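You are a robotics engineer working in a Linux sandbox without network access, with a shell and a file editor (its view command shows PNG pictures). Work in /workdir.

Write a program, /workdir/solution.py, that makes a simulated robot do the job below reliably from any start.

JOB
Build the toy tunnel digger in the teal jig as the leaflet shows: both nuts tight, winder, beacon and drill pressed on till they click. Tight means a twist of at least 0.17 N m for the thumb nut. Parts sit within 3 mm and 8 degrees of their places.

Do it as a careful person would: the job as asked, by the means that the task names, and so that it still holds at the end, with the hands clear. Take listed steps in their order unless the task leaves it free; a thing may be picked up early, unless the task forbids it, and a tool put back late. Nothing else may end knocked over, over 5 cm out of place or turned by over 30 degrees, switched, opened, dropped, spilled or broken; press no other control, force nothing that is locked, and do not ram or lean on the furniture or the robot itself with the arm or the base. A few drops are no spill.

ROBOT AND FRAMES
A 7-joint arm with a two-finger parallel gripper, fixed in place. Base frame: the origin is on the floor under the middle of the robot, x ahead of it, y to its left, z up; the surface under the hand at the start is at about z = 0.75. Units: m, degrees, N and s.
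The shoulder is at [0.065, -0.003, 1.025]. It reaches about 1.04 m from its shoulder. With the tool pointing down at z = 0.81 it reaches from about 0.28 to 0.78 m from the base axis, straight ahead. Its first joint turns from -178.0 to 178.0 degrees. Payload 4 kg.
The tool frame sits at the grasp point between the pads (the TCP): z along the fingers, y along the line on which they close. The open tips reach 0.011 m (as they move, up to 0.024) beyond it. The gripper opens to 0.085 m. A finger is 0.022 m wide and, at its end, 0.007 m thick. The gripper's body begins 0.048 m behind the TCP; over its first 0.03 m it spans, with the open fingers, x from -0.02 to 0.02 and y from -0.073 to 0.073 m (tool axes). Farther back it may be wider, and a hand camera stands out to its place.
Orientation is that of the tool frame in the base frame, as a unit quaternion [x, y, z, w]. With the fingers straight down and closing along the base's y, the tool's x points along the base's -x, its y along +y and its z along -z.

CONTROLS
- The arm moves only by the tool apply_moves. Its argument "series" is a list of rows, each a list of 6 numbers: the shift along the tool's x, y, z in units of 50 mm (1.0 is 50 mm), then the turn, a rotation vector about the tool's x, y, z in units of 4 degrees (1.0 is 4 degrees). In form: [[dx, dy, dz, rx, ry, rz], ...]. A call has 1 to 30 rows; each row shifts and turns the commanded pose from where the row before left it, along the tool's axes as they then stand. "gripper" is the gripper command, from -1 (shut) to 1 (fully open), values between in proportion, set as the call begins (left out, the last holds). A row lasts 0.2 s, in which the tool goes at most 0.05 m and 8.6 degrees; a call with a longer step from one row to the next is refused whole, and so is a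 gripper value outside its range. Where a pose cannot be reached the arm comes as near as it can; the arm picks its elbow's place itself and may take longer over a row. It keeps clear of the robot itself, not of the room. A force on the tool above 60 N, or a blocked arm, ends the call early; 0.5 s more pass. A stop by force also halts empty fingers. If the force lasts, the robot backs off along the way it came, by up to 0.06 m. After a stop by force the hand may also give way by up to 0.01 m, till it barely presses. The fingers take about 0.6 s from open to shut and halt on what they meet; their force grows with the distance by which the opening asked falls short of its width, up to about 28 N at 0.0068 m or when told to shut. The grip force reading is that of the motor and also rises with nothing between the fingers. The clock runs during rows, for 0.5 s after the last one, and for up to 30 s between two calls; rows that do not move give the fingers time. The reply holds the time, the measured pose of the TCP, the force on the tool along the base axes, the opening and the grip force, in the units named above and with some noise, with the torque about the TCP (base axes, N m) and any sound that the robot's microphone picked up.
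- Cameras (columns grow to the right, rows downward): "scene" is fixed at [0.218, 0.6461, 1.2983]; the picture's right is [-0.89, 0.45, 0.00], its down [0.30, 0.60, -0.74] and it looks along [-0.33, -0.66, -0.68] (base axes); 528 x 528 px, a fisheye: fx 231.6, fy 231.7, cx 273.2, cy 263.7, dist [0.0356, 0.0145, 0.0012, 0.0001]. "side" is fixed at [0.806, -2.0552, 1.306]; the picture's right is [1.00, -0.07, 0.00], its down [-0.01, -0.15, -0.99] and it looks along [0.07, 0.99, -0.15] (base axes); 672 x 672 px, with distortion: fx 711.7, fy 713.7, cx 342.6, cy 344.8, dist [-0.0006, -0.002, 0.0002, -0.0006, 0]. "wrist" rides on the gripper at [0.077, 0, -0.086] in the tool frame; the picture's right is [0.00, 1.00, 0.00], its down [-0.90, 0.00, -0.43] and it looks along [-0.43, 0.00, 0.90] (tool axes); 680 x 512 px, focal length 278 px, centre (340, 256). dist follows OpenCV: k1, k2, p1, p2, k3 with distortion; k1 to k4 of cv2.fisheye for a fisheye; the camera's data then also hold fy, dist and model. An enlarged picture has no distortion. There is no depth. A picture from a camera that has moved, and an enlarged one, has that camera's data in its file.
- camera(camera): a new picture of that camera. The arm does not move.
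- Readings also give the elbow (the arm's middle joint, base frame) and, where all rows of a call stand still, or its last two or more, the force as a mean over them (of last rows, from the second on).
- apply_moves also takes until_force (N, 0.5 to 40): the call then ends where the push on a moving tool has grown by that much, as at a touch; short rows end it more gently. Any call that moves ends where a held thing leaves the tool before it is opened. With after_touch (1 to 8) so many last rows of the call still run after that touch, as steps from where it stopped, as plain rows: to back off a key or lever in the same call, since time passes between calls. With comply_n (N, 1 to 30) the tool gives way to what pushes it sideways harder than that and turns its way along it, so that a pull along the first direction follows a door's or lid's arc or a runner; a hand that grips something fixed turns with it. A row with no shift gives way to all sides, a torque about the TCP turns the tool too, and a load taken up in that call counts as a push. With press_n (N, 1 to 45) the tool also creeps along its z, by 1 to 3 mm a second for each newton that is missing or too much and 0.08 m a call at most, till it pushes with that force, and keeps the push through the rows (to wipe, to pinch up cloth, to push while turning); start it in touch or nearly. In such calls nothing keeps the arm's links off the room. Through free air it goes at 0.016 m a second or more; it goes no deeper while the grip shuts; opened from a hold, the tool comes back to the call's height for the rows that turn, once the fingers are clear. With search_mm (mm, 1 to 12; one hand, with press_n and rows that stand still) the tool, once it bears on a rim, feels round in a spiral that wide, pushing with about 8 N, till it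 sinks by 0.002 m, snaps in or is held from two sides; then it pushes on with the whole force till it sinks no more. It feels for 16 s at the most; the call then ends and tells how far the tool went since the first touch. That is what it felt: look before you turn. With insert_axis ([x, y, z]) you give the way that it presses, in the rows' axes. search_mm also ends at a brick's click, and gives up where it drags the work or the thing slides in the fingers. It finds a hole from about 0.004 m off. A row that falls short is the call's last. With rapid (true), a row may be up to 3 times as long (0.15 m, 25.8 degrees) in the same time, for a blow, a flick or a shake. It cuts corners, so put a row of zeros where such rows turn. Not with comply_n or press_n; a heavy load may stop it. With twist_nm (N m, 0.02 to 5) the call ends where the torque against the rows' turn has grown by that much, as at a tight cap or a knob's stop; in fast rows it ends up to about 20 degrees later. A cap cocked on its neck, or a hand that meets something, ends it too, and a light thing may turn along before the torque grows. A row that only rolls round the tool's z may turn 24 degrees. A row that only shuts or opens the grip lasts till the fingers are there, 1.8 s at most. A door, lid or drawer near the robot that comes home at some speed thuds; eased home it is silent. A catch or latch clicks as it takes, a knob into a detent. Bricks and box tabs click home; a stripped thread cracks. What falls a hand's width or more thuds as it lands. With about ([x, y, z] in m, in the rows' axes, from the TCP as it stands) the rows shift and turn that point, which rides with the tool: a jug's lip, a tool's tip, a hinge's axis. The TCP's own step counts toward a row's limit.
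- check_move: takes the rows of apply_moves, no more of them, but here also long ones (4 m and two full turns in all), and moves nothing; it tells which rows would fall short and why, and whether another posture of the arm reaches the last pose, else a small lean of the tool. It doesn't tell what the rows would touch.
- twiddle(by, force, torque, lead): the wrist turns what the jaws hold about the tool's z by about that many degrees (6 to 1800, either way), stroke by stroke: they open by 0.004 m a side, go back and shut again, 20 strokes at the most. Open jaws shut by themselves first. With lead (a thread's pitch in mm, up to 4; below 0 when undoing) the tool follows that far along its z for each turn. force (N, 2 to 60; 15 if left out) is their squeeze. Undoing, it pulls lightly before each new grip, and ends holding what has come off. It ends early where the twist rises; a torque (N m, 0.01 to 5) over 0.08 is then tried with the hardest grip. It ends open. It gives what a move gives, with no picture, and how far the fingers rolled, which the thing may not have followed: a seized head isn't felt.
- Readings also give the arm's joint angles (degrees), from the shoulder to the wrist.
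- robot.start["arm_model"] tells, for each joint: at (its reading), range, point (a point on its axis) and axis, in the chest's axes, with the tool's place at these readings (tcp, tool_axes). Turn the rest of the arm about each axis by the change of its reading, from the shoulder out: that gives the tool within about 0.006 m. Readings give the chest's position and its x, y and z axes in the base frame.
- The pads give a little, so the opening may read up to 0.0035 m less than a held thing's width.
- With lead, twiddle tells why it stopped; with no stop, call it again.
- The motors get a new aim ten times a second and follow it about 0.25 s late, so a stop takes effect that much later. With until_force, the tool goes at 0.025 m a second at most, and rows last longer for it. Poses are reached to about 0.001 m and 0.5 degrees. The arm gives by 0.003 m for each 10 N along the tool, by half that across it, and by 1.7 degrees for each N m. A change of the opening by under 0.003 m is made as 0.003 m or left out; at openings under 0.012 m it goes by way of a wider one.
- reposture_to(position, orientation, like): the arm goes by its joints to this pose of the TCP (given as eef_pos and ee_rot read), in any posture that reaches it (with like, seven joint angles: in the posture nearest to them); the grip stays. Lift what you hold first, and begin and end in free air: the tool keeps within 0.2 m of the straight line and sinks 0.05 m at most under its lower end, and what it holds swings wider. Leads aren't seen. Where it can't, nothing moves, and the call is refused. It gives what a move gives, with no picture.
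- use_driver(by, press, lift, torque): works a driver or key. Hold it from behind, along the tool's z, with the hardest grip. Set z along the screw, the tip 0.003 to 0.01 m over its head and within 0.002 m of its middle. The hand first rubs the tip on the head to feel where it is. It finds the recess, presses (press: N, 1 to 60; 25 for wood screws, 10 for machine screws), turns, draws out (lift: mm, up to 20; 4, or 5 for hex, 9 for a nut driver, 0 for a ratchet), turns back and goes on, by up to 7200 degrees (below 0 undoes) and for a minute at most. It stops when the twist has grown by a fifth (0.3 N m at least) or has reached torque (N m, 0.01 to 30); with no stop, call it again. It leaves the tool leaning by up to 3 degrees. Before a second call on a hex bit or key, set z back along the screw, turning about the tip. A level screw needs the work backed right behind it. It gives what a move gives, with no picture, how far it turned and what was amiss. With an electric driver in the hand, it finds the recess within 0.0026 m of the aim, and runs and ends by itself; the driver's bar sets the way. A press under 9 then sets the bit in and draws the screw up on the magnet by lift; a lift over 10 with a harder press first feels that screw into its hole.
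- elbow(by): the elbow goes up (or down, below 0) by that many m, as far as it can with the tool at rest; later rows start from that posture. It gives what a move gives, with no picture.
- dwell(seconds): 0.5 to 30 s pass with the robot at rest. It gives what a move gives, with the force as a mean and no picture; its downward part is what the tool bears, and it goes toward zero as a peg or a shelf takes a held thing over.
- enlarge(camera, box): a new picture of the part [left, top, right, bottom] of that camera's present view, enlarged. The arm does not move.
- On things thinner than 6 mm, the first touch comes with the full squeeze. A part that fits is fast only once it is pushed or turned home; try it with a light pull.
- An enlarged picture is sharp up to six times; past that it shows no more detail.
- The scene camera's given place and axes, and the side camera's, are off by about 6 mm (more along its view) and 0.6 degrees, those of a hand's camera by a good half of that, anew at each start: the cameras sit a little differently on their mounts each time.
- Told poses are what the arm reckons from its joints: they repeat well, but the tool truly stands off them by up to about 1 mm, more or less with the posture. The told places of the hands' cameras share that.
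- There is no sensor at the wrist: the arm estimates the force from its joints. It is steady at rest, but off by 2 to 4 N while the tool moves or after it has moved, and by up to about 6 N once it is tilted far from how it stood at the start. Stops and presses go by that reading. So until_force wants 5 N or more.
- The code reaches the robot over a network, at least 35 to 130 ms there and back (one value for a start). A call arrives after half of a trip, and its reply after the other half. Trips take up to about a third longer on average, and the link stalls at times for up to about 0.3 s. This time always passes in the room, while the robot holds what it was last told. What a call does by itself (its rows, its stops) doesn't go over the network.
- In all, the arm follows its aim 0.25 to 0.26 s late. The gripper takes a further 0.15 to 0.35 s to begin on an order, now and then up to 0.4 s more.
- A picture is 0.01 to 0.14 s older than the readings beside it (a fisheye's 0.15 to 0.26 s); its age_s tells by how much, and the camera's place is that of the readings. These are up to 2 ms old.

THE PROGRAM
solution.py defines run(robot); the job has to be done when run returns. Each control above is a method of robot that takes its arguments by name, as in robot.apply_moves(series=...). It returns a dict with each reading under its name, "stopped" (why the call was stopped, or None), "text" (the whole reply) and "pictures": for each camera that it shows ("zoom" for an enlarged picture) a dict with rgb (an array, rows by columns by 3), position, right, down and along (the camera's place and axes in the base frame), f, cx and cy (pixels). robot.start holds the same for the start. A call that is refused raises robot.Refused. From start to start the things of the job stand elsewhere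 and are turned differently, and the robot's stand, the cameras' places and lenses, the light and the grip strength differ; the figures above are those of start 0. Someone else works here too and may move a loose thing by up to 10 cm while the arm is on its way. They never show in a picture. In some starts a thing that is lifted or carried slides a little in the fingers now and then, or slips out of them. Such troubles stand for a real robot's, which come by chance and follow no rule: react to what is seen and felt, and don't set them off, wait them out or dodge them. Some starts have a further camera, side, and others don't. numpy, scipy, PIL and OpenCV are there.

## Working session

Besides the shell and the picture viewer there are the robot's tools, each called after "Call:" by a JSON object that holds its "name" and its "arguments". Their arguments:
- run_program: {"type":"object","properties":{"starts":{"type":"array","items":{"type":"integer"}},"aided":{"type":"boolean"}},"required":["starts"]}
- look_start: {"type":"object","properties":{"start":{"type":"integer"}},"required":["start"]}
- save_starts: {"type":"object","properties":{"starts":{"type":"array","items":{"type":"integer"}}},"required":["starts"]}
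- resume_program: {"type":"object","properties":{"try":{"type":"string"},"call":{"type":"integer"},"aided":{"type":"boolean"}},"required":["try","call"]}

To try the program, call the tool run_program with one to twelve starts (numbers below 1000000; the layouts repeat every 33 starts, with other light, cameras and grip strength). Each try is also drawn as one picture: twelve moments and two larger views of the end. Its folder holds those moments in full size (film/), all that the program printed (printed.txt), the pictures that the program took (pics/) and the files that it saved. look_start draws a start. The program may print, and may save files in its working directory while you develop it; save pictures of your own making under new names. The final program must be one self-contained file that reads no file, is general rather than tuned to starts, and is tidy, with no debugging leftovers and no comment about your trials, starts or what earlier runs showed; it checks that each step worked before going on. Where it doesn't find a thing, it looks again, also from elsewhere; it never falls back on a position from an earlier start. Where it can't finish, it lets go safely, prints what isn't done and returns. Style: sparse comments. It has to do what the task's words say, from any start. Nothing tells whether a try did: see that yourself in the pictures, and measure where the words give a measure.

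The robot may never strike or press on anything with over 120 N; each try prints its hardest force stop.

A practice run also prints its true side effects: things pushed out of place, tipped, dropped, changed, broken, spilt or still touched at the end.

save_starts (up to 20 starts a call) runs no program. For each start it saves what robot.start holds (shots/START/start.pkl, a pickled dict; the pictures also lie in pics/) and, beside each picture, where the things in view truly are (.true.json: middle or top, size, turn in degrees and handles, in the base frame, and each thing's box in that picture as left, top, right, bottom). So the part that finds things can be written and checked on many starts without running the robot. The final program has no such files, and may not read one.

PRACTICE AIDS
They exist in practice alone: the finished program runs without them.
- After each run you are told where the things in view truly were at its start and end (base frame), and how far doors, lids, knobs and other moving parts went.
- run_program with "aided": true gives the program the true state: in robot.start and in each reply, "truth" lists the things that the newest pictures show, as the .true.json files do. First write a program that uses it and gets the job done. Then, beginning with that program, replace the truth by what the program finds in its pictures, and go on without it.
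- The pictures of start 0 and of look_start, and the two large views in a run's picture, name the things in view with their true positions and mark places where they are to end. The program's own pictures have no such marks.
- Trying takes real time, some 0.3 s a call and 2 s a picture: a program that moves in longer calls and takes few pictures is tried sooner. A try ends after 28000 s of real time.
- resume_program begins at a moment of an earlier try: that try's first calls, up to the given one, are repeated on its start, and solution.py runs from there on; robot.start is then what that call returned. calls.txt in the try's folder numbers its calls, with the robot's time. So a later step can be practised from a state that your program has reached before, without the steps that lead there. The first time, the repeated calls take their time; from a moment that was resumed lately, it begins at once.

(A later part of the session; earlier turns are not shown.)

```bash
cd /workdir/dev; cat s7_bench.py
```

```text
# ---------------------------------------------------------------- seeing and handling things on the bench

class Trouble(Exception):
    """A step went wrong in a way that another try may mend."""


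class Blocked(Trouble):
    """The hand can't get at a part."""

    def __init__(self, thing):
        super().__init__(f'no grip on the {thing.name}')
        self.thing = thing


class Lost(Exception):
    """The job can't go on."""


class Workplace:
    def __init__(self, robot):
        self.arm, self.kinds = Arm(robot), make_kinds()
        self.things, self.walls = [], []
        self.jig = self.area = self.held = self.held_width = self.grip = self.opening = None
        self.bench = block((-1.5, 1.5), (-1.5, 1.5), (-0.05, 0)), flat(0, 0, BENCH)
        self.clutter = block((-1.5, 1.5), (-1.5, 1.5), (0, 0.07)), flat(0, 0, BENCH)

    def known(self, *without):
        return bodies(t for t in self.things if t not in without)

    def site(self, thing, T, exit=None):
        return Site(thing.kind, T, self.known(thing) + self.walls, self.bench, exit)

    def travel(self, target):
        arm = self.arm
        load = [(hand_shape(arm.width), np.eye(4))] + ([(self.held.shape, inv(self.grip))] if self.held else [])
        obstacles = [(bulk(shape), T) for shape, T in self.known(self.held)] + self.walls + [self.bench if self.held else self.clutter]
        frame = self.jig.pose if self.jig else np.eye(4)
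        for _ in range(3):
            aside = [shifted(T, -frame[:3, 1] * max(apply(inv(frame), T[:3, 3])[1] + 0.07, 0)) for T in (arm.aim, target)]
            path = route(arm.aim, target, load, obstacles, aside, 0.025 if self.held else 0.04)
            if path is None:
                raise Trouble('no free way')
            if arm.glide(path):
                return
            log('glide stopped', arm.reply['stopped'], gap(arm.tool, target), arm.reply['joint angles'], arm.sounds)  #D
            if self.held:
                self.mind_hold()
            if arm.reply['stopped'] and 'left the tool' not in arm.reply['stopped']:
                break
            arm.raise_elbow(8)
        raise Trouble('the arm was stopped on its way')

    def gaze(self, point, distance, lean=10, spin=0, side=0):
        """Points the camera at a place; tells whether the arm could."""
        obstacles = self.known() + self.walls + [self.bench]
        for more in (0, 8, -8, 16, -16, 25, -25, 35):
            T = self.arm.facing(point, distance, lean + more, spin, side)
            if np.isfinite(strain(T)) and clearance(hand_shape(self.arm.width), T, obstacles) >= 0.02:
                with contextlib.suppress(Trouble):
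                    self.travel(T)
                    return True
        return False

    def patch(self, u, v, height=0.0):
        return self.arm.photo(apply(self.jig.pose, box(u, v, (0, height))), 0.005)

    def find_jig(self):
        arm, shape = self.arm, jig_shape()
        ahead = azimuth(arm.tool[:3, 3])
        for distance, side in itertools.product((0.5, 0.38), (0, 40, -40, 20, -20)):
            point = SHOULDER * [1, 1, 0] + rot(EZ, ahead + side) @ [0.6, 0, BENCH]
            if not self.gaze(point, distance, 20):
                continue
            view = arm.photo()
            pixels = view.smooth(2.0).reshape(-1, 3)
            white = np.median(pixels[pixels.min(1) > np.percentile(pixels.min(1), 75)], 0)
            arm.white = 255 * white / white.max()
            area = flat(*point), np.full(2, -0.5), np.full(2, 0.5)
            starts = [flat(*p[:2], BENCH, azimuth(p) - 90 + a) for p in likely_spots([view], shape, area, 0.025, [], 3)
                      for a in range(-60, 61, 5)]
            for _, T in best_of([view], shape, starts, grid(0.03, 0.005), 0.005):
                T = fit([view], shape, T, (30, 30, 5, 0, 0, 10), reaches=(6, 4, 3, 2))
                log('jig', T[:3, 3], yaw_of(T), agreement([view], shape, T))  #D
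                if agreement([view], shape, T)[0] > 0.25:
                    self.jig = Thing('jig', shape, T)
                    self.things += [self.jig, Thing('leaflet', leaflet_shape(), T @ flat(0, 0.085, 0))]
                    return
        raise Lost('the jig was not found')

    def sweep(self):
        """Enlarged pictures that cover the bench."""
        views = []
        for u in (0.38, 0.03, -0.28):
            if self.gaze(apply(self.jig.pose, (u, 0.01, 0)), 0.5):
                views += [self.patch((u - 0.185, u + 0.185), (v - 0.1, v + 0.1)) for v in (-0.15, 0.02, 0.19)]
        return views

    def measure_up(self):
        """Calibrates the camera on the jig, then finds the leaflet, the bench's edges and the parts."""
        jig, leaflet = self.things
        views = self.sweep()
        if not views:
            raise Lost('the bench could not be looked over')
        stands = [seeing(views, jig.shape, jig.pose, 1)]
        for spin, aside, distance in ((90, 0, 0.27), (0, -0.13, 0.24), (0, 0.13, 0.24), (-90, 0, 0.27)):
            if self.gaze(apply(jig.pose, (aside, 0, 0.03)), distance, 0, spin):
                stands.append([self.patch((0, u), (-0.055, 0.055), 0.03) for u in (-0.115, 0.115)])
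        for _ in range(2):
            frame = jig.pose = calibrate(self.arm, stands, jig.shape, jig.pose)
        log('mount', (self.arm.mount - TOLD_MOUNT)[:3, 3] / MM, rotvec(self.arm.mount[:3, :3] @ TOLD_MOUNT[:3, :3].T), [round(agreement(v, jig.shape, frame)[0], 2) for v in stands], 'jig', frame[:3, 3], yaw_of(frame))  #D

        starts = [frame @ flat(0, 0.09, 0, a) for a in range(-8, 9, 2)]
        shifts = grid(0.1, 0.005, (frame[:3, 0], 0.4 * frame[:3, 1]))
        score, T = best_of(views, leaflet.shape, starts, shifts, 0.004, bodies([jig]))[0]
        leaflet.pose = fit(views, leaflet.shape, T, (20, 20, 1, 0, 0, 4), bodies([jig]), reaches=(6, 4, 3, 2, 1.5))
        left, front, back = [bench_edge(views, frame, outward, span, self.known())
                             for outward, span in ((-EX, (-0.25, 0.15)), (-EY, (-0.3, 0.4)), (EY, (-0.55, 0.35)))]
        log('leaflet', score, (inv(frame) @ leaflet.pose)[:3, 3], yaw_of(inv(frame) @ leaflet.pose), 'edges', left, front, back)  #D
        self.area = frame, np.array([-left, -front]), np.array([0.7, back])
        self.walls = [(block((-left - 0.5, -left - 0.1), (-1, 1), (0, 1)), frame),
                      (block((-1, 1), (back + 0.03, back + 0.5), (0, 1)), frame)]

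        self.take_stock(views)

    def take_stock(self, views):
        doubtful = []
        for name, kind in self.kinds.items():
            found = discover(views, kind, kind.stands[0], self.area, self.known())
            for _ in range(kind.count):
                found = [f for f in found if clearance(kind.shape, f[1], self.known()) > -2.5 * MM]
                log('found', name, [round(f[0], 2) for f in found[:2]], found and (inv(self.jig.pose) @ found[0][1])[:2, 3])  #D
                score, T = found[0] if found else (0, self.jig.pose)
                thing = Thing(name, kind.shape, T, kind)
                (self.things if score > 0.2 else doubtful).append(thing)
        for thing in doubtful:
            self.things.append(thing)
            self.search(thing)
        shaft = next(t for t in self.things if t.name == 'shaft')
        self.things.append(Thing('rest', rest_shape(), flat(*shaft.pose[:2, 3], BENCH, yaw_of(shaft.pose))))

    def inspect(self, thing):
        """Measures a standing part from close by; tells whether it is there."""
        shape, others = thing.shape, nearby(self.known(thing), thing.pose[:3, 3], 0.2)
        views = [self.arm.photo(apply(thing.pose, shape.corners), 0.015)]
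        period, fits = thing.kind.period_at(thing.pose), []
        for k, start in enumerate(turned(shape, thing.pose, np.arange(0, period or 1, 90))):
            T = settle(views, shape, start, 8 * MM, min(np.degrees(5 * MM / shape.radius), period / 2), others)
            score, count = agreement(views, shape, T, others)
            fits.append((score * (0.93 if k else 1), count, T))
        score, count, T = max(fits, key=lambda f: f[0])
        log('inspect', thing.name, [round(f[0], 2) for f in fits], count, 'moved', (T - thing.pose)[:3, 3] / MM, gap(T, thing.pose)[1])  #D
        shot(views[0], [(shape, T)], others, 'inspect ' + thing.name)  #D
        if score < 0.3 or count < 20:
            return False
        thing.pose = T
        return True

    def study(self, thing, point, spread):
        """Works out from close pictures how a part lies round a point; tells whether it is there."""
        kind, shape, views, known = thing.kind, thing.shape, [], self.known()
        half = spread + min(shape.radius, 0.08)
        for lean, side in ((0, 0), (10, 28), (10, -28), (35, 0)):
            if len(views) < 3 and self.gaze(point, 0.19 + half, lean, 0, side):
                views.append(self.arm.photo(point + grid(half, half, (EX, EY, 0.5 * EZ))))
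        starts = [shifted(stand, np.r_[(point - apply(stand, shape.middle))[:2], BENCH]) for stand in kind.stands]
        found = [f for T in starts for f in pinpoint(views, shape, kind.period_at(T), [T], spread, known)]
        others = nearby(known, point, half)
        for score, T in sorted(found, key=lambda f: -f[0])[:5]:
            if score < 0.55:
                found += [(0.88 * s, S) for s, S in polish(views, shape, T, 2 * MM, 12, others, self.bench, (1, 0.5, 0.25))]
        if views and others and all(score < 0.55 for score, _ in found):
            found += [(0.88 * score, T) for score, T in rummage(views, kind, point, spread, known, self.bench)]
        score, T = max(found, key=lambda f: f[0], default=(0, None))
        log('study', thing.name, len(views), spread, sorted([round(f[0], 2) for f in found])[::-1][:12], T is not None and (angle(T[:3, 2], EZ), apply(inv(self.jig.pose) @ T, shape.middle)))  #D
        [shot(v, [(shape, T)] if score else [], nearby(known, point, 0.1), 'study ' + thing.name, k) for k, v in enumerate(views)]  #D
        if score > 0.3:
            thing.pose = T
        return score > 0.3

    def leads(self, thing):
        """Places (point, spread) where a missing part may be: round its last place, on the toy, then all over the bench."""
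        kind, centre = thing.kind, np.r_[apply(thing.pose, thing.shape.middle)[:2], BENCH]
        area = self.area[0], self.area[1] - [0.08, 0], self.area[2]

        def shown(views, most):
            found = sorted([f for stand in kind.stands for f in discover(views, kind, stand, area, self.known())], key=lambda f: -f[0])
            log('search', thing.name, len(views), [(round(f[0], 2), (f[1][:3, 3] - centre) / MM) for f in found[:3]])  #D
            return [(apply(T, kind.shape.middle), max(0.012, 0.4 * kind.shape.radius))
                    for score, T in found[:most] if score > max(0.07, 0.45 * found[0][0])]
        for spin in (0, 70):
            if self.gaze(centre, 0.36, 0, spin):
                corners = apply(flat(*centre, yaw_of(self.arm.tool)), box((-0.11, 0.11), (-0.14, 0.14), (0, 0)))
                yield from shown([self.arm.photo(corners)], 4)
            if nearby(self.known(), centre + 0.02 * EZ, 0.07):
                yield centre + 0.035 * EZ, 0.07
        yield from shown(self.sweep(), 8)
        for u in (-0.07, 0.07):
            yield apply(self.jig.pose, (u, 0, 0.05)), 0.07

    def search(self, thing):
        tried = []
        self.things.remove(thing)
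        try:
            for point, spread in self.leads(thing):
                if not any(np.linalg.norm(point - p) < 0.012 and spread <= s for p, s in tried):
                    tried.append((point, spread))
                    if self.study(thing, point, spread):
                        return
        finally:
            self.things.append(thing)
        raise Lost(f'the {thing.name} was not found')

    def spots(self, thing, obstacles=()):
        """Sites on free parts of the bench for a part: upright, lying as it does now, or halfway back from upside down."""
        kind, T, obstacles = thing.kind, thing.pose, [*self.known(thing), *obstacles]
        leans = [angle(kind.alike[:, :3, :3] @ S[2, :3], T[2, :3]).min() for S in kind.stands]
        stands = [S for S, lean in zip(kind.stands[1:], leans[1:]) if lean < (95 if leans[0] > 110 else 50)]
        stands += kind.stands[:thing.name != 'shaft']
        return [self.site(thing, spot) for S in stands for spot in free_spots(kind, S, self.area, obstacles, T[:3, 3], kind.period_at(S))]

    def plan(self, thing, goal):
        """A way to take a part to the goal site, or else to a place on the bench from which it can be taken further."""
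        source = self.site(thing, thing.pose)
        plan = first_move([source, goal])
        if plan.cost > 6:
            plan = first_move([source, *self.spots(thing), goal])
        if not plan.grip:
            raise Blocked(thing)
        return plan

    def pick(self, thing, goal):
        """Takes a part off the bench; returns the plan by which it is held."""
        arm = self.arm
        for _ in range(5):
            plan = self.plan(thing, goal)
            grip = plan.pick.turn @ plan.grip.tool
            log('plan', thing.name, plan.cost, plan.grip.cost, plan.pick.cost, plan.place.cost, plan.target is goal, 'tilt', angle((thing.pose @ grip)[:3, 2], -EZ), 'roll', posture(thing.pose @ grip).roll)  #D
            before = thing.pose
            self.travel(within_reach(before @ grip @ flat(0, 0, -HOVER)))
            arm.open_to(plan.pick.opening)
            if not self.inspect(thing):
                self.search(thing)
            elif np.all(np.less(gap(before @ grip, thing.pose @ grip), (4 * MM, 5))):
                break
        else:
            raise Trouble(f'the {thing.name} would not keep still')
        T = thing.pose @ grip
        arm.steer(T @ flat(0, 0, -0.02), T, 0.004)
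        if gap(T, arm.tool)[0] < 3 * MM and self.seize(thing, plan.grip.width):
            offset = apply(inv(T), arm.tool[:3, 3]) * [1, 0, 1]
            self.grip, self.opening = plan.place.turn @ plan.grip.tool @ pose(offset), plan.place.opening
            arm.run(line(arm.aim, within_reach(shifted(arm.aim, 0.02 * EZ)), 0.007))
            self.mind_hold()
            return plan
        log('not gripped', gap(T, arm.tool), arm.width)  #D
        thing.kind.grips = [g._replace(cost=g.cost + 1.5) if g is plan.grip else g for g in thing.kind.grips]
        arm.open_to(plan.pick.opening)
        arm.run(line(arm.aim, within_reach(T @ flat(0, 0, -HOVER)), 0.02))
        raise Trouble(f'the {thing.name} was not gripped')

    def seize(self, thing, width):
        self.arm.open_to(0)
        self.arm.emptied = False
        if max(width - 4 * MM, 0.6 * width) < self.arm.width < width + 3 * MM:
            self.held, self.held_width = thing, self.arm.width
        return self.held is not None

    def holding(self):
        return self.held is not None and self.arm.width > 0.5 * self.held_width and not self.arm.emptied

    def mind_hold(self):
        if not self.holding():
            raise Trouble(f'the {self.held.name} slipped out')

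    def check_hold(self, view):
        """Measures how the held part sits in the fingers: as it was gripped, sunk and swung by its weight, slid or twisted.
        Tells whether it could be made out."""
        arm, shape, tool = self.arm, self.held.shape, self.arm.tool
        self.mind_hold()
        expected, closing, centre = tool @ inv(self.grip), tool[:3, 1], tool[:3, 3]
        others, down = nearby(self.known(self.held), centre, 0.15), unit(closing * closing[2] - EZ)
        axes, ray = np.c_[np.cross(closing, down), closing, down], unit(centre - view.cam[:3, 3])
        swung = [nudge(expected, np.r_[0, 0, 0, np.radians(a) * closing], centre) for a in np.arange(-30, 31, 2.0)]
        sunk = best_of([view], shape, swung, grid(0.008, 0.001, [down]) + 0.007 * down, 0.6 * MM, others)[0][1]
        slid = best_of([view], shape, [shifted(T, z * down) for T in swung for z in (0, 0.006)],
                       grid(0.01, 0.001, (axes[:, 0], 0.2 * closing)), 0.6 * MM, others)[0][1]
        found = []
        for start, slack, odds in ((expected, (0.7, 0.5, 0.05, 1, 1, 1), 1), (sunk, (0.1, 0.5, 3, 1.5, 4, 1.5), 0.88),
                                   (slid, (3, 0.5, 3, 1.5, 4, 1.5), 0.78)):
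            T = fit([view], shape, start, slack, others, axes, about=centre)
            # One picture tells little about depth, so a small error of it must not count against a pose.
            score = max(agreement([view], shape, shifted(T, s * MM * ray), others)[0] for s in np.linspace(-2.4, 2.4, 5))
            aside, _, lower = (apply(T @ inv(expected), centre) - centre) @ axes
            odds = min(odds, 0.6 if lower < -1.2 * MM else 0.78 if abs(aside) > 1.6 * MM else 1)
            found.append((score * odds / (1 + (gap(T, expected)[1] / 45) ** 2), T))
        if all(score < 0.3 for score, _ in found):
            turns = itertools.product(range(-21, 22, 3), range(-60, 61, 6), (-8, -4, 0, 4, 8))
            poses = [nudge(expected, np.r_[0, 0, 0, axes @ np.radians(a)], centre) for a in turns]
            shifts = grid(0.012, 0.0015, (axes[:, 0], down)) + 0.006 * down
            for _, T in best_of([view], shape, poses, shifts, 1.3 * MM, keep=6, most=100):
                T = fit([view], shape, T, (3, 2, 3, 4, 4, 4), others, axes, about=centre)
                found.append((0.7 * agreement([view], shape, T, others)[0], T))
        score, T = max(found, key=lambda f: f[0])
        log('hold', *sum([[s, (inv(tool) @ X @ self.grip)[:3, 3] / MM, round(rotvec((inv(tool) @ X @ self.grip)[:3, :3])[1], 1), '|'] for s, X in found[:3]], []), 'w', arm.width / MM, 'SLID' * (T is not found[0][1]), *([score, rotvec((inv(tool) @ T @ self.grip)[:3, :3])] if len(found) > 3 else []))  #D
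        len(found) > 3 and shot(view, [(shape, T)], others, 'twisted', 't')  #D
        if score > 0.12:
            self.grip, self.held.pose = inv(T) @ tool, T
        return score > 0.2

    def let_go(self, exit):
        arm = self.arm
        self.held.pose, self.held = arm.tool @ inv(self.grip), None
        arm.run([arm.tool], rest=1)
        arm.open_to(self.opening)
        arm.run(line(arm.aim, within_reach(shifted(arm.aim, exit)), 0.012), rest=1)

    def set_down(self, T):
        arm, thing = self.arm, self.held
        self.travel(within_reach(shifted(T @ self.grip, 0.025 * EZ)))
        before = self.grip
        self.check_hold(arm.photo(apply(arm.tool @ inv(self.grip), thing.shape.corners), 0.015))
        obstacles = self.known(thing) + self.walls + [self.bench]
        if not (workable(T @ self.grip) and clearance(hand_shape(self.opening), T @ self.grip, obstacles) > 0):
            T = T @ before @ inv(self.grip)
            T = shifted(T, (BENCH - apply(T, thing.shape.corners)[:, 2].min()) * EZ)
        arm.feel(shifted(T @ self.grip, 0.008 * EZ), 0.005) and arm.feel(shifted(T @ self.grip, -2 * MM * EZ))
        self.let_go(0.04 * EZ)
        thing.pose = T

    def bring(self, thing, goal):
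        """Takes hold of a part so that it can go to the goal site, setting it down for a new grip where need be."""
        for _ in range(5):
            plan = self.pick(thing, goal)
            if plan.target is goal:
                return
            self.set_down(plan.target.pose)
        raise Trouble(f'no good grip on the {thing.name}')

    def resting_place(self):
        """Where the held part can be put on the bench: in one of its stands if the hand can do that, else as it hangs."""
        thing, tool = self.held, self.arm.tool
        thing.pose = tool @ inv(self.grip)
        hanging = thing.kind.resting(turn_onto(thing.pose[2, :3], EZ))
        obstacles = self.known(thing) + self.walls + [self.bench]
        for places in ([site.pose @ S for site in self.spots(thing) for S in thing.kind.alike],
                       free_spots(thing.kind, hanging, self.area, self.known(thing), tool[:3, 3], period=360)):
            for T in sorted(places, key=lambda T: strain(T @ self.grip) + 2 * gap(T, tool)[0]):
                if np.isfinite(strain(T @ self.grip)) and clearance(hand_shape(self.opening), T @ self.grip, obstacles) > 0.5 * MM:
                    return T
        raise Lost(f'there is no room to put the {thing.name} down')

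    def catch(self):
        """After a slip the fingers may have shut on a thinner end of the part; then it counts as held by that."""
        arm = self.arm
        arm.open_to(0)
        if arm.width > 2 * MM:
            T, tips = arm.tool @ inv(self.grip), apply(arm.tool, finger_reach(arm.width) * EZ)
            sunk = max(self.held.shape.bounds(T)[1][2] - tips[2] - 8 * MM, 0)
            self.grip, self.held_width, arm.emptied = inv(shifted(T, -sunk * EZ)) @ arm.tool, arm.width, False
            log('CAUGHT', arm.width, sunk)  #D

    def recover(self):
        """Empties the hand: a held part goes back onto the bench, a lost one is looked for."""
        thing, arm = self.held, self.arm
        if thing and not self.holding():
            self.catch()
        if self.holding():
            self.set_down(self.resting_place())
        elif thing:
            log('DROPPED', thing.name, apply(inv(self.jig.pose), arm.tool[:3, 3]), arm.sounds)  #D
            self.held, thing.pose = None, arm.tool @ inv(self.grip)
            thing.pose = flat(*thing.pose[:2, 3], BENCH) @ thing.kind.stands[0]
            self.search(thing)
```

```bash
cd /workdir/dev; cat s8_job.py; cat tail.py
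```

```text
# ---------------------------------------------------------------- the job

class Step:
    """Heights in mm along the way in. entry: the part is clear of the toy; snug: its close fit begins;
    caught: it can no longer miss its place; stop: it first comes to rest."""

    def __init__(self, name, support, at, heights, yaw=0.0):
        self.name, self.support, self.place = name, support, flat(*np.array(at) * MM, yaw)
        self.entry, self.snug, self.caught, self.stop = np.array(heights) * MM


STEPS = [Step('chassis', 'jig', (0, 0, 28.1), (12, 12, 4, 0)),
         Step('axle', 'chassis', (-66, 0, 13.5), (45, 19, 6.5, 0)),
         Step('axle', 'chassis', (66, 0, 13.5), (45, 19, 6.5, 0)),
         Step('motor', 'chassis', (-40, 0, 3), (27, 8, 2.7, 0)),
         Step('red gear', 'chassis', (0, 0, 19.6), (50, 50, 8, 0)),
         Step('blue gear', 'chassis', (33, 0, 19.6), (17, 17, 5.7, 0), yaw=180 / 14),
         Step('shaft', 'chassis', (86, 0, 38), (11, 11, 3.7, 0)),
         Step('shell', 'chassis', (0, 0, 30), (40, 27, 8, 0)),
         Step('nut', 'shell', (0, 0, 25.4), (23, 14, 10.5, 6.2)),
         Step('nut', 'shell', (-82, 0, 25.4), (23, 14, 10.5, 6.2)),
         Step('winder', 'shell', (-40, 0, 26), (19, 13, 7, 1.6)),
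         Step('seat', 'shell', (56, 0, 25.4), (6, 6, 2.2, 0)),
         Step('cab', 'shell', (56, 0, 25.4), (31, 6, 2.2, 0)),
         Step('beacon', 'cab', (0, 0, 42), (7, 7, 3.5, 1.3)),
         Step('pipe', 'shell', (19, 18.5, 25.4), (15, 15, 8, 0)),
         Step('pipe', 'shell', (19, -18.5, 25.4), (15, 15, 8, 0)),
         Step('drill', 'shaft', (19, 0, 0), (26, 20, 9, 3))]
PRESSED = ('winder', 'beacon', 'drill')
PEGS = {'nut': stud_shape, 'winder': spindle_shape}
# Parts that a knock could unseat, each with the part that hides it or stands on it later.
UNSECURED = {**dict.fromkeys(('axle', 'motor', 'red gear', 'blue gear', 'shaft'), 'shell'), 'seat': 'cab', 'cab': 'beacon', 'pipe': None}


class Builder(Workplace):
    def __init__(self, robot):
        super().__init__(robot)
        self.fitted, self.peg_offsets = {}, {}

    def remaining(self):
        return [step for step in STEPS if step not in self.fitted.values()]

    def named(self, name):
        return next(t for t in [self.jig, *self.fitted] if t.name == name)

    def home(self, step):
        return self.named(step.support).pose @ step.place @ self.peg_offsets.get(step, np.eye(4))

    def way_out(self, step):
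        return self.home(step)[:3, 0] if step.name == 'drill' else EZ

    def short(self, step):
        """How far the held part still is from home, along its way in."""
        return (self.arm.tool @ inv(self.grip) - self.home(step))[:3, 3] @ self.way_out(step)

    def loose(self):
        return [t for t in self.things if t.kind and t not in self.fitted]

    def fetch(self, step):
        thing = min([t for t in self.loose() if t.name == step.name], key=lambda t: gap(t.pose, self.home(step))[0])
        self.bring(thing, self.site(thing, self.home(step), (step.entry + 0.015) * self.way_out(step)))

    def finished_toy(self):
        places, toy = {'jig': self.jig.pose}, []
        for step in STEPS:
            places[step.name] = places[step.support] @ step.place
            toy.append((self.kinds[step.name].shape, places[step.name]))
        return toy

    def hemmed_in(self):
        """A loose part that the growing toy would put out of reach."""
        toy, fixed = self.finished_toy(), bodies(t for t in self.things if not t.kind)
        turn = {t: max(k for k, step in enumerate(STEPS) if step.name == t.name) for t in self.loose()}
        for thing, last in turn.items():
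            later = bodies(t for t in turn if t is not thing and turn[t] >= last)
            if not Site(thing.kind, thing.pose, fixed + toy[:last] + later, self.bench).has_grip(3):
                if self.site(thing, thing.pose).has_grip(3):
                    return thing

    def put_aside(self, thing, obstacles=()):
        source = self.site(thing, thing.pose)
        goals = self.spots(thing, [*self.finished_toy(), *obstacles])
        if goals:
            goal = min(goals, key=lambda site: first_move([source, site]).cost)
            self.bring(thing, goal)
            self.set_down(goal.pose)

    def make_room(self):
        while thing := self.hemmed_in():
            log('HEMMED', thing.name)  #D
            before = thing.pose
            self.put_aside(thing)
            if thing.pose is before:
                return

    def unblock(self, thing):
        """Looks again at a part that the hand can't get at, and moves a loose neighbour that is in the way."""
        self.search(thing)
        for other in sorted(self.loose(), key=lambda t: gap(t.pose, thing.pose)[0])[:6]:
            if Site(thing.kind, thing.pose, self.known(thing, other) + self.walls, self.bench).has_grip(4):
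                if other is not thing:
                    log('UNBLOCK', other.name)  #D
                    self.put_aside(other, [(block((-0.06, 0.06), (-0.06, 0.06), (0, 0.05)), flat(*thing.pose[:3, 3]))])
                return

    def close_up(self, shape, *poses):
        """A picture of a part on or over the toy. It also tells where the toy now stands, for that has play in the jig."""
        view = self.arm.photo(np.vstack([apply(T, shape.corners) for T in poses]), max(0.015, 0.045 - shape.radius))
        body = next(t for name in ('shell', 'chassis', 'jig') for t in [self.jig, *self.fitted] if t.name == name)
        others, middle = nearby(self.known(body), poses[0][:3, 3], 0.2), poses[0][:3, 3]
        fits = [fit([view], body.shape, body.pose, (1.2, 1.2, 0, 0, 0, 0.7), others, about=middle),
                settle([view], body.shape, body.pose, 6 * MM, 3, others, middle)]
        (near, count), (far, _) = [agreement([view], body.shape, T, others) for T in fits]
        move = fits[far > 1.12 * near] @ inv(body.pose)
        log('toy', body.name, near, far, count, (apply(move, middle) - middle) @ body.pose[:3, :3] / MM, yaw_of(move))  #D
        if max(near, far) < 0.25 or count < 60:
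            return view, False
        for thing in self.fitted or [self.jig]:
            thing.pose = move @ thing.pose
        return view, True

    def find_peg(self, step, view):
        """Measures a peg that comes up through the shell, where it has play."""
        peg, place = PEGS[step.name](), self.named('shell').pose @ step.place
        others = bodies(t for t in self.things if t is self.held or t.name in ('shell', 'nut'))
        T = settle([view], peg, place, 2.4 * MM, 0, others)
        score, count = agreement([view], peg, T, others)
        log('peg', score, count, (inv(place) @ T)[:3, 3] / MM)  #D
        shot(view, [(peg, T), (self.held.shape, self.held.pose)], others[:0], 'over ' + step.name)  #D
        if score > 0.2 and count > 20 and gap(place, T)[0] < 2.8 * MM:
            self.peg_offsets[step] = inv(place) @ T
            return True
        return False

    def find_support(self, step, view):
        support, middle = self.named(step.support), self.home(step)[:3, 3]
        others = nearby(self.known(support), middle, 0.2)
        T = fit([view], support.shape, support.pose, (0.8, 0.8, 0, 0, 0, 0.3), others, about=middle, reaches=(1.5, 1, 0.6, 0.4))
        score, count = agreement([view], support.shape, T, others)
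        log('support', support.name, score, count, apply(inv(self.home(step)), (T @ step.place)[:3, 3]) / MM, yaw_of(inv(support.pose) @ T), 'tilt', angle(self.arm.tool[:3, 2], -EZ), 'posture', np.round(posture(self.arm.tool), 2))  #D
        shot(view, [(support.shape, T), (self.held.shape, self.held.pose)], [o for o in others if o[0] is not self.held.shape], 'over ' + step.name)  #D
        if score > 0.15:
            support.pose = T
        return score > 0.15

    def take_aim(self, step):
        """Over the part's place, measures the part in the fingers and what it goes onto."""
        arm, thing = self.arm, self.held

        def hover():
            return shifted(self.home(step), (step.entry + 0.015) * self.way_out(step)) @ self.grip
        for aside in (0, 0.05):
            self.travel(within_reach(shifted(hover(), -aside * self.jig.pose[:3, 1])))
            thing.pose = arm.tool @ inv(self.grip)
            view, located = self.close_up(thing.shape, self.home(step), thing.pose)
            if not self.check_hold(view):
                raise Trouble(f'the {thing.name} lies askew in the fingers')
            if not (workable(self.home(step) @ self.grip)
                    and clearance(hand_shape(arm.width), self.home(step) @ self.grip, self.known(thing)) > -0.7 * MM):
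                raise Trouble(f'the {thing.name} has slid too far in the fingers')
            if located and (self.find_peg if step.name in PEGS else self.find_support)(step, view):
                break
        if np.any(np.greater(gap(arm.aim, within_reach(hover())), (0.008, 3))):
            self.travel(within_reach(hover()))

    def insert(self, step):
        """Brings the held part to rest in its place; tells whether it got there."""
        arm, home, out = self.arm, self.home(step), self.way_out(step)
        end = shifted(home, -2.5 * MM * out) @ self.grip

        def held_up(height):
            return height < self.short(step) < step.snug + 3 * MM and self.holding()
        arm.sounds = []
        arm.steer(shifted(home, (step.snug + 2 * MM) * out) @ self.grip, end)
        where = lambda: apply(inv(home), (arm.tool @ inv(self.grip))[:3, 3]) / MM  #D
        log('insert', where(), 'force', arm.force @ home[:3, :3], arm.sounds)  #D
        for force in (7, 9):
            if held_up(step.stop + 2.2 * MM):
                arm.feel(end, 0.0015, force)
                log('  pushed', where(), 'force', arm.force @ home[:3, :3], arm.sounds)  #D
        # Feeling round on the cab would drag it off its seat.
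        if held_up(step.caught) and step.support != 'cab':
            arm.grope(-out)
            log('  groped', where(), 'force', arm.force @ home[:3, :3], arm.sounds)  #D
        self.mind_hold()
        if self.short(step) > step.caught:
            return False
        if step.name == 'nut' and self.short(step) < 2.5 * MM:
            self.withdraw(step)
            self.grip = pose((0, 0, 14 * MM), rot(EX, 180)) @ self.grip
            raise Trouble('the nut is upside down: its thread does not catch')
        if step.name in PRESSED:
            for force in (10, 16, 22, 28):
                if not self.clicked():
                    arm.feel(shifted(arm.aim, -0.022 * out), 0.0015, force)
                    log('press', force, where(), arm.sounds)  #D
            return self.clicked()
        return True

    def withdraw(self, step):
        self.arm.feel(shifted(self.arm.aim, (step.entry + 0.012 - self.short(step)) * self.way_out(step)), 0.005, 20)
        self.arm.trim()

    def clicked(self):
        return any('snap' in sound or 'click' in sound for sound in self.arm.sounds)

    def stroke(self, centre):
        """The tool's first pose and its turn for strokes on a nut: half turns, with the fingers opening across the toy where
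        they clear the pegs; at the end of the arm's reach shorter ones, leaning outward."""
        first = max([pose(centre, self.jig.pose[:3, :3] @ rot(EZ, a) @ DOWN) for a in (0, 180)], key=lambda T: posture(T).roll)
        span = 180
        for lean, shorter in ((5, 110), (9, 90)):
            if posture(shifted(first, 0.015 * EZ)).reach > FULL_REACH:
                first, span = pose(centre, rot(EZ, azimuth(centre) + shorter / 2) @ rot(EY, -lean) @ rot(EZ, 180) @ DOWN), shorter
        return first, span

    def tighten(self, step, nut):
        """Screws a nut down stroke by stroke, till several strokes in a row end early at the twist asked for."""
        arm, height, stiff, first = self.arm, step.stop, 0, None
        for count in range(60):
            if first is None:
                (self.verify if count else self.confirm)(step, nut, height)
                first, span = self.stroke(np.r_[nut.pose[:2, 3], self.home(step)[2, 3] + 9 * MM + finger_reach(0.0248)])
                down = EZ if span == 180 else -first[2, :3]
                arm.open_to(0.036)
                self.travel(within_reach(shifted(first, (height + 0.02) * EZ)))
            arm.trim()
            arm.run([shifted(first, (height + z) * EZ) for z in (0.006, 0.003, 0)])
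            astride = arm.tool[2, 3] - first[2, 3] < height + 2 * MM
            if astride:
                arm.open_to(0)
            if not astride or arm.width < 0.02:
                log('MISSED NUT', count, arm.width)  #D
                arm.open_to(0.036)
                arm.run([within_reach(shifted(arm.aim, 0.035 * EZ))], rest=2)
                first = None
                continue
            free = arm.spin(span, down, twist_nm=0.25)
            turned = wrap(yaw_of(first) - yaw_of(arm.aim) - 90) + 90
            height = max(height - turned / 360 * MM, 0)
            free or log('stroke', count, span, turned, 'h', height / MM, 'at', apply(inv(first), arm.tool[:3, 3]) / MM, 'w', arm.width / MM, 'F', arm.force, arm.reply['torque'], arm.sounds, arm.reply['stopped'])  #D
            stiff = stiff + 1 if not free and turned < 45 else 0
            arm.open_to(0.036)
            if stiff >= (3 if height < MM else 6):
                arm.run([shifted(arm.aim, 0.009 * EZ), within_reach(shifted(arm.aim, 0.035 * EZ))], rest=2)
                return
            arm.run([shifted(arm.aim, 0.009 * EZ)])
            arm.spin(-turned, down)
        raise Lost('a nut does not get tight')

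    def verify(self, step, thing, height=0.0):
        """Looks at a part on the toy; tells whether it sits in its place."""
        shape = thing.shape
        thing.pose = shifted(self.home(step), height * EZ)
        view, _ = self.close_up(shape, thing.pose)
        home, turn = shifted(self.home(step), height * EZ), min(thing.kind.period / 2, 8)
        others = nearby(self.known(thing), home[:3, 3], 0.2)
        fits = [fit([view], shape, home, (1.5, 1.5, 0.1, 0, 0, turn / 4), others), settle([view], shape, home, 3 * MM, turn, others)]
        (near, count), (far, _) = [agreement([view], shape, T, others) for T in fits]
        thing.pose = fits[far > 1.12 * near]
        free = fit([view], shape, thing.pose, (2, 2, 3, 4, 4, 2 if thing.kind.period else 0), others)  #D
        log('placed', thing.name, near, far, count, apply(inv(home), thing.pose[:3, 3]) / MM, yaw_of(inv(home) @ thing.pose), 'free', agreement([view], thing.shape, free, others)[0], apply(inv(home), free[:3, 3]) / MM, rotvec((inv(home) @ free)[:3, :3]))  #D
        shot(view, [(thing.shape, thing.pose)], others, 'placed ' + thing.name)  #D
        return max(near, far) > 0.25 and gap(home, thing.pose)[0] < 3.5 * MM

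    def confirm(self, step, thing, height=0.0):
        """Makes sure that a part sits in its place, looking from other sides where one picture leaves doubt."""
        home, corners = shifted(self.home(step), height * EZ), thing.shape.corners
        for side in (0, 20, -20):
            if (not side or self.gaze(home[:3, 3], 0.2, 5, 0, side)) and self.verify(step, thing, height):
                return
            log('NOT SEATED', side)  #D
        self.fitted.pop(thing, None)
        self.search(thing)
        if min(np.abs(apply(home @ S, corners) - apply(thing.pose, corners)).max() for S in thing.kind.alike) > 4.5 * MM:
            raise Trouble(f'the {thing.name} is not in its place')
        thing.pose = shifted(home, (apply(thing.pose, thing.shape.middle) - apply(home, thing.shape.middle)) * [1, 1, 0])

    def review(self, point, reach):
        """After a mishap at a point, looks at the parts on the toy that it may have unseated; those count as loose again."""
        for thing, step in list(self.fitted.items()):
            exposed = thing.name in UNSECURED and not any(t.name == UNSECURED[thing.name] for t in self.fitted)
            if exposed and np.linalg.norm((thing.pose[:3, 3] - point)[:2]) < reach and self.gaze(thing.pose[:3, 3], 0.2, 0):
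                log('REVIEW', thing.name)  #D
                with contextlib.suppress(Trouble):
                    self.confirm(step, thing)
                    self.fitted[thing] = step

    def install(self):
        """Fits the first part that the toy lacks."""
        step = self.remaining()[0]
        self.fetch(step)
        thing = self.held
        for _ in range(4):
            self.take_aim(step)
            if self.insert(step):
                break
            self.withdraw(step)
        else:
            raise Trouble(f'the {step.name} does not go in')
        self.let_go(0.04 * EZ)
        if step.name == 'nut':
            self.tighten(step, thing)
        (self.verify if step.name in ('nut', *PRESSED) else self.confirm)(step, thing)
        if step.name == 'shell':
            # The shell hides the chassis from now on, and stands on its studs.
            move = thing.pose @ inv(self.home(step))
            for inner in self.fitted:
                inner.pose = move @ inner.pose
        self.fitted[thing] = step

    def persist(self, action):
        """Tries an action till it works, putting right in between what went wrong."""
        reason, mishaps = None, []
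        for _ in range(8):
            try:
                self.recover()
                while mishaps:
                    self.review(*mishaps.pop())
                if isinstance(reason, Blocked):
                    self.unblock(reason.thing)
                return action()
            except Trouble as trouble:
                log('TROUBLE', trouble)  #D
                reason = trouble
                if self.held:
                    mishaps.append((apply(self.arm.tool @ inv(self.grip), self.held.shape.middle), 0.04 + self.held.shape.radius))
        raise Lost(reason)

    def build(self):
        self.arm.unwind()
        self.find_jig()
        self.measure_up()
        self.persist(self.make_room)
        for _ in range(2 * len(STEPS)):
            if self.remaining():
                self.persist(self.install)

    def stand_clear(self):
        """Puts down whatever the hand still holds, and lifts the hand."""
        arm = self.arm
        with contextlib.suppress(Trouble, Lost, arm.robot.Refused):
            if self.holding():
                self.set_down(self.resting_place())
        if self.holding():
            arm.feel(shifted(arm.aim, (BENCH - arm.aim[2, 3]) * EZ), 0.005)
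            self.let_go(0.04 * EZ)
        arm.feel(within_reach(shifted(arm.aim, max(BENCH + 0.25 - arm.aim[2, 3], 0.01) * EZ)), 0.005, 15)


def run(robot):
    builder = Builder(robot)
    try:
        builder.build()
    except (Lost, robot.Refused) as reason:
        print(f'Cannot go on: {reason}.')
    finally:
        builder.stand_clear()
    left = [step.name for step in builder.remaining()]
    print(f'Not fitted: {", ".join(left)}.' if left else 'The digger is built.')


# ================= development only
import pickle, time, os, traceback
np.set_printoptions(precision=2, suppress=True, linewidth=200)
CALLS = [0]; SHOTS = [0]; T0 = time.time()
def log(*a):
    f = lambda x: ('%.2f' % x if abs(x) > 0.9 or x == 0 else '%.3g' % x) if isinstance(x, (float, np.floating)) else '(' + ' '.join(map(f, x)) + ')' if isinstance(x, (tuple, list, np.ndarray)) else str(x)
    g = lambda x: np.round(x, 1 if np.abs(x).max() > 1 else 3) if isinstance(x, np.ndarray) and x.size else x
    with open('log.txt', 'a') as o: print(CALLS[0], *[f(g(x)) for x in a], file=o)
def shot(view, items, others, text, k=''):
    im = (255 * (view.rgb / 255) ** 0.7).astype('u1').copy()
    for i, (shape, T) in enumerate(items):
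        for p in view.edges(shape, T, [o for j, o in enumerate(items) if j != i] + list(others), most=900)[1]:
            cv2.circle(im, tuple(np.round(p * 16).astype(int)), 14, (255, 0, 255), -1, cv2.LINE_AA, 4)
    im = im[::-1, ::-1].copy(); cv2.putText(im, f'{CALLS[0]} {text}', (4, 24), 0, 0.8, (255, 0, 0), 2)
    cv2.imwrite(f'v{CALLS[0]:04d}{k}.jpg', im[..., ::-1])
    w = WORLD[0]
    pickle.dump(dict(view=dict(tool=view.tool, f=view.f, centre=view.centre, width=view.width, rgb=view.rgb.astype('u1')), text=text, state=state_of(w)), open(f'v{CALLS[0]:04d}{k}.pkl', 'wb'))
WORLD = [None]
def extra(r): return ' | '.join(r['text'].split('chest axes')[1].split('\n')[1:])
class Counted:
    def __init__(s, robot): s._r = robot; s.start = robot.start; s.Refused = robot.Refused
    def __getattr__(s, name):
        def call(**k):
            r = getattr(s._r, name)(**k); CALLS[0] += 1
            with open('replies.txt', 'a') as o: print(CALLS[0], name, {a: (len(b) if a == 'series' else b) for a, b in k.items()}, {a: b for a, b in r.items() if a not in ('pictures', 'truth', 'text', 'chest axes', 'chest position')}, repr(r.get('text')), file=o)
            return r
        return call
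def state_of(w):
    return dict(mount=w.arm.mount, white=w.arm.white, aim=w.arm.aim, tool=w.arm.tool, area=w.area, things=[(t.name, t.pose) for t in w.things], fitted=[w.things.index(t) for t in w.fitted], steps=[STEPS.index(x) for x in w.fitted.values()], calls=CALLS[0],
                held=w.held and w.things.index(w.held), held_width=w.held_width, grip=w.grip, opening=w.opening, pic={k: v for k, v in w.arm.robot.start['pictures']['wrist'].items()} if False else None)
def restore(w, s):
    w.arm.mount, w.arm.white, w.arm.aim, w.area, CALLS[0] = s['mount'], s['white'], s['aim'], s['area'], s['calls']
    fixed = dict(jig=jig_shape, leaflet=leaflet_shape, rest=rest_shape)
    w.things = [Thing(n, fixed[n](), T) if n in fixed else Thing(n, w.kinds[n].shape, T, w.kinds[n]) for n, T in s['things']]
    w.jig = w.things[0]; w.fitted = {w.things[i]: STEPS[k] for i, k in zip(s['fitted'], s.get('steps', range(17)))}
    w.held, w.grip, w.opening = s['held'] and w.things[s['held']], s['grip'], s['opening']
    frame, lo, hi = w.area
    w.walls = [(block((lo[0] - 0.5, lo[0] - 0.1), (-1, 1), (0, 1)), frame), (block((-1, 1), (hi[1] + 0.03, hi[1] + 0.5), (0, 1)), frame)]
def run(robot):
    w = WORLD[0] = Builder(Counted(robot))
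    try:
        if RESUME:
            restore(w, pickle.load(open(RESUME, 'rb')))
            w.arm.robot.start = dict(w.arm.robot.start, pictures=dict(wrist=dict(rgb=np.zeros((512, 680, 3)), **pickle.load(open(os.path.dirname(RESUME) + '/cam.pkl', 'rb')))))
        else:
            w.arm.unwind(); log('unwound', w.arm.reply['joint angles']); w.find_jig(); w.measure_up()
        pickle.dump({k: w.arm.robot.start['pictures']['wrist'][k] for k in ('f', 'cx', 'cy')}, open('cam.pkl', 'wb'))
        if not w.fitted:
            pickle.dump(state_of(w), open('state_.pkl', 'wb')); w.persist(w.make_room)
        for _ in range(34):
            k = STEPS.index(w.remaining()[0]) if w.remaining() else 17
            if not os.path.exists(f'state{k}.pkl'): pickle.dump(state_of(w), open(f'state{k}.pkl', 'wb'))
            if k >= UNTIL: break
            log('=== step', k, STEPS[k].name, 'clock', w.arm.reply['clock'], 'real', time.time() - T0)
            w.persist(w.install)
    except Exception:
        log(traceback.format_exc()); print(traceback.format_exc()[-120:])
    w.stand_clear()
    print('left', [s.name for s in w.remaining()])
```

```bash
cd /workdir/dev; cat s6_plan.py; cat ../runs/026_start32/log.txt | cut -c1-260 | head -40
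```

```text
# ---------------------------------------------------------------- planning

HOVER = 0.05
ROOMY = 0.008
Stance = collections.namedtuple('Stance', 'cost turn opening')
Plan = collections.namedtuple('Plan', 'cost grip pick place target')
NO_PLAN = Plan(np.inf, None, None, None, None)


class Site:
    """A pose of a part and the best way for the hand to hold it there with each grip; exit is the way out of a fitting."""

    def __init__(self, kind, T, obstacles, bench, exit=None):
        self.kind, self.pose, self.bench, self.exit = kind, T, bench, exit
        self.obstacles = nearby(obstacles, T[:3, 3], 0.45)
        self.tools = T @ kind.alike @ np.array([g.tool for g in kind.grips])[:, None]
        self.strains = strain(self.tools)
        if exit is not None:
            self.strains[np.linalg.norm(wrist_of(self.tools) + exit - SHOULDER, axis=-1) > FULL_REACH + 0.008] += 6
        self.stance = functools.cache(self.find_stance)

    def crowding(self, T, width, opening):
        back = -HOVER * T[:3, 2] if self.exit is None else self.exit
        shut, wide = hand_shape(width), hand_shape(opening)
        if clearance(shut, T, [self.bench], 1.5 * MM) < 1.5 * MM or clearance(wide, T, [(self.kind.shape, self.pose)], MM) < MM:
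            return np.inf
        least = clearance(shut, T, self.obstacles, ROOMY)
        for share in (0, 0.3, 0.65, 1):
            least = clearance(wide, shifted(T, share * back), self.obstacles, least)
            if least < 0.1 * MM:
                return np.inf
        return 3 * (1 - least / ROOMY) ** 2 + 5 * ramp(least, 1.1 * MM, 0)

    def find_stance(self, i):
        width, best = self.kind.grips[i].width, Stance(np.inf, None, None)
        for k in np.argsort(self.strains[i]):
            for spare, extra in ((14 * MM, 0), (6.5 * MM, 0.6)) if self.exit is None else ((6 * MM, 0),):
                cost, opening = self.strains[i, k] + extra, min(width + spare, 0.085)
                if cost < best.cost - 0.1:
                    cost += self.crowding(self.tools[i, k], width, opening)
                    if cost < best.cost:
                        best = Stance(cost, self.kind.alike[k], opening)
        return best

    def has_grip(self, most):
        return any(self.stance(i).cost < most for i in np.argsort(self.strains.min(1)))


def first_move(sites):
    """The first move in the cheapest chain that takes a part from the first site to the last, by way of any of the others."""
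    grips, goal = sites[0].kind.grips, len(sites) - 1
    own = np.array([g.cost + 2 for g in grips])
    costs = np.array([site.strains.min(1) for site in sites])
    fitting = np.zeros_like(costs)
    if sites[goal].exit is not None:
        fitting[goal] = [g.fitting for g in grips]
    while True:
        to_go = np.r_[np.full(goal, np.inf), 0]
        for _ in range(4):
            onward = costs + fitting + to_go[:, None]
            totals = costs + own + onward.min(0)
            to_go = np.r_[totals.min(1)[:goal], 0]
        if to_go[0] == np.inf:
            return NO_PLAN
        chain = [(0, totals[0].argmin())]
        while len(chain) < 8 and (site := onward[:, chain[-1][1]].argmin()) != goal:
            chain += [(site, chain[-1][1]), (site, totals[site].argmin())]
        chain.append((goal, chain[-1][1]))
        # Costs start as hopes; a site is searched for clashes only once the best chain runs through it.
        for site, grip in [chain[0], *chain[:0:-1]]:
            if costs[site, grip] != sites[site].stance(grip).cost:
                costs[site, grip] = sites[site].stance(grip).cost
                break
        else:
            target, grip = sites[chain[1][0]], chain[1][1]
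            return Plan(to_go[0], grips[grip], sites[0].stance(grip), target.stance(grip), target)


def free_spots(kind, stand, area, obstacles, near, period):
    """Poses in which a part could rest on the bench, apart from other things and handy for the arm."""
    (frame, lo, hi), cell, found = area, 0.004, []
    size = np.int32((hi - lo) / cell)
    free = np.pad(np.ones(size[::-1] - 4, np.uint8), 2)
    for shape, T in obstacles:
        for solid in shape.solids:
            cv2.fillConvexPoly(free, cv2.convexHull(np.int32((apply(inv(frame) @ T, solid.pts)[:, :2] - lo) / cell)), 0)
    room = cv2.distanceTransform(free, cv2.DIST_L2, 5) * cell
    cells = np.mgrid[:size[0]:3, :size[1]:3].reshape(2, -1).T
    pts = apply(frame, np.c_[lo + (cells + 0.5) * cell, np.zeros(len(cells))])
    handy = 2 * np.abs(np.linalg.norm((pts - SHOULDER)[:, :2], axis=1) - 0.52) + 0.5 * np.linalg.norm(pts - near, axis=1)
    centred = shifted(stand, -apply(stand, kind.shape.middle) * [1, 1, 0])
    for yaw in np.arange(0, period or 1, 30):
        outline = np.unique(np.rint(apply(flat(0, 0, 0, yaw) @ centred, kind.shape.probes)[:, :2] / cell).astype(int), axis=0)
        at = (cells[:, None] + outline).clip(0, size - 1)
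        least = room[at[..., 1], at[..., 0]].min(1)
        costs = np.where(least > 0.014, handy + ramp(least, 0.045, 0.01), np.inf)
        for _ in range(3):
            if np.isfinite(costs.min()):
                found.append(flat(*pts[costs.argmin()], yaw_of(frame) + yaw) @ centred)
                costs[np.linalg.norm(pts - found[-1][:3, 3], axis=1) < 0.08] = np.inf
    return found


def route(start, target, load, obstacles, aside, step):
    """A path that stays as low as the obstacles allow; load holds (shape, pose in the tool frame) pairs."""
    def lift(T, margin):
        for height in np.arange(0, 0.32, 0.012):
            up = within_reach(shifted(T, height * EZ))
            if all(clearance(shape, up @ at, obstacles, margin) >= margin for shape, at in load):
                return height
        return np.inf

    best, least = None, np.inf
    for (margin, cost), corners in itertools.product(((0.016, 0), (0.006, 0.2)), ([start, target], [start, *aside, target])):
        if cost + sum(gap(*pair)[0] for pair in zip(corners, corners[1:])) < least - 0.15:
            ways = (swing(corners, step, 8, upright) for upright in (0, 0.4, 0.8))
            path = next((way for way in ways if passable([within_reach(T) for T in way[1:-1]] or [target])), None)
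            if path is None:
                continue
            lifts = np.array([0, *[lift(T, margin) for T in path], 0])
            lifts = np.max([lifts[:-2], lifts[1:-1], lifts[2:]], 0)
            if np.isfinite(lifts).all():
                path = [start, *[within_reach(shifted(T, h * EZ)) for T, h in zip(path, lifts)], target]
                cost += sum(gap(*pair)[0] for pair in zip(path, path[1:]))
                if cost < least:
                    best, least = path, cost
    return best and [T for a, b in zip(best, best[1:]) if max(gap(a, b)) > 1e-4 for T in line(a, b, 1.1 * step, 8.4)]
2 unwound (89.40 10.80 -16.50 84.80 2.90 85.00 0.8)
3 glide stopped None (0.00533 10.02) (81.90 -11.20 -16.30 114.40 -6.20 50.50 8.10) ()
5 glide stopped None (0.00565 9.92) (82.00 -11.20 -16.30 114.40 -6.20 50.40 8.10) ()
7 glide stopped None (0.00565 9.92) (82.00 -11.20 -16.30 114.40 -6.20 50.40 8.10) ()
9 glide stopped None (0.108 12.02) (85.20 11.10 -22.10 84.30 5.60 69.50 -4.20) ()
11 glide stopped None (0.108 12.18) (85.10 11.00 -22.10 84.30 5.60 69.40 -4.20) ()
13 glide stopped None (0.108 12.18) (85.10 11.00 -22.10 84.30 5.60 69.40 -4.20) ()
15 glide stopped None (0.306 41.26) (85.10 11.00 -22.10 84.30 5.60 69.40 -4.20) ()
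17 glide stopped None (0.306 41.26) (85.10 11.00 -22.10 84.30 5.60 69.40 -4.20) ()
19 glide stopped None (0.306 41.26) (85.10 11.00 -22.10 84.30 5.60 69.40 -4.20) ()
21 glide stopped None (0.305 44.13) (85.10 11.00 -22.10 84.30 5.60 69.40 -4.20) ()
23 glide stopped None (0.305 44.13) (85.10 11.00 -22.10 84.30 5.60 69.40 -4.20) ()
25 glide stopped None (0.305 44.13) (85.10 11.00 -22.10 84.30 5.60 69.40 -4.20) ()
27 glide stopped None (0.341 40.64) (85.10 11.00 -22.10 84.30 5.60 69.40 -4.20) ()
29 glide stopped None (0.341 40.64) (85.10 11.00 -22.10 84.30 5.60 69.40 -4.20) ()
31 glide stopped None (0.341 40.64) (85.10 11.00 -22.10 84.30 5.60 69.40 -4.20) ()
33 glide stopped None (0.371 42.17) (85.10 11.00 -22.10 84.30 5.60 69.40 -4.20) ()
35 glide stopped None (0.371 42.17) (85.10 11.00 -22.10 84.30 5.60 69.40 -4.20) ()
37 glide stopped None (0.371 42.17) (85.10 11.00 -22.10 84.30 5.60 69.40 -4.20) ()
39 glide stopped None (0.165 22.87) (85.10 11.00 -22.10 84.30 5.60 69.40 -4.20) ()
41 glide stopped None (0.165 22.87) (85.10 11.00 -22.10 84.30 5.60 69.40 -4.20) ()
43 glide stopped None (0.165 22.87) (85.10 11.00 -22.10 84.30 5.60 69.40 -4.20) ()
45 glide stopped None (0.185 27.83) (85.10 11.00 -22.10 84.30 5.60 69.40 -4.20) ()
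47 glide stopped None (0.185 27.83) (85.10 11.00 -22.10 84.30 5.60 69.40 -4.20) ()
49 glide stopped None (0.185 27.83) (85.10 11.00 -22.10 84.30 5.60 69.40 -4.20) ()
51 glide stopped None (0.21 23.00) (85.10 11.00 -22.10 84.30 5.60 69.40 -4.20) ()
53 glide stopped None (0.21 23.00) (85.10 11.00 -22.10 84.30 5.60 69.40 -4.20) ()
55 glide stopped None (0.21 23.00) (85.10 11.00 -22.10 84.30 5.60 69.40 -4.20) ()
57 glide stopped None (0.179 20.85) (85.10 11.00 -22.10 84.30 5.60 69.40 -4.20) ()
59 glide stopped None (0.179 20.85) (85.10 11.00 -22.10 84.30 5.60 69.40 -4.20) ()
61 glide stopped None (0.179 20.85) (85.10 11.00 -22.10 84.30 5.60 69.40 -4.20) ()
63 glide stopped None (0.21 23.77) (85.10 11.00 -22.10 84.30 5.60 69.40 -4.20) ()
65 glide stopped None (0.21 23.77) (85.10 11.00 -22.10 84.30 5.60 69.40 -4.20) ()
67 glide stopped None (0.21 23.77) (85.10 11.00 -22.10 84.30 5.60 69.40 -4.20) ()
69 glide stopped None (0.102 4.20) (85.10 11.00 -22.10 84.30 5.60 69.40 -4.20) ()
71 glide stopped None (0.102 4.20) (85.10 11.00 -22.10 84.30 5.60 69.40 -4.20) ()
73 glide stopped None (0.102 4.20) (85.10 11.00 -22.10 84.30 5.60 69.40 -4.20) ()
75 glide stopped None (0.121 12.18) (85.10 11.00 -22.10 84.30 5.60 69.40 -4.20) ()
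77 glide stopped None (0.121 12.18) (85.10 11.00 -22.10 84.30 5.60 69.40 -4.20) ()
79 glide stopped None (0.121 12.18) (85.10 11.00 -22.10 84.30 5.60 69.40 -4.20) ()
```

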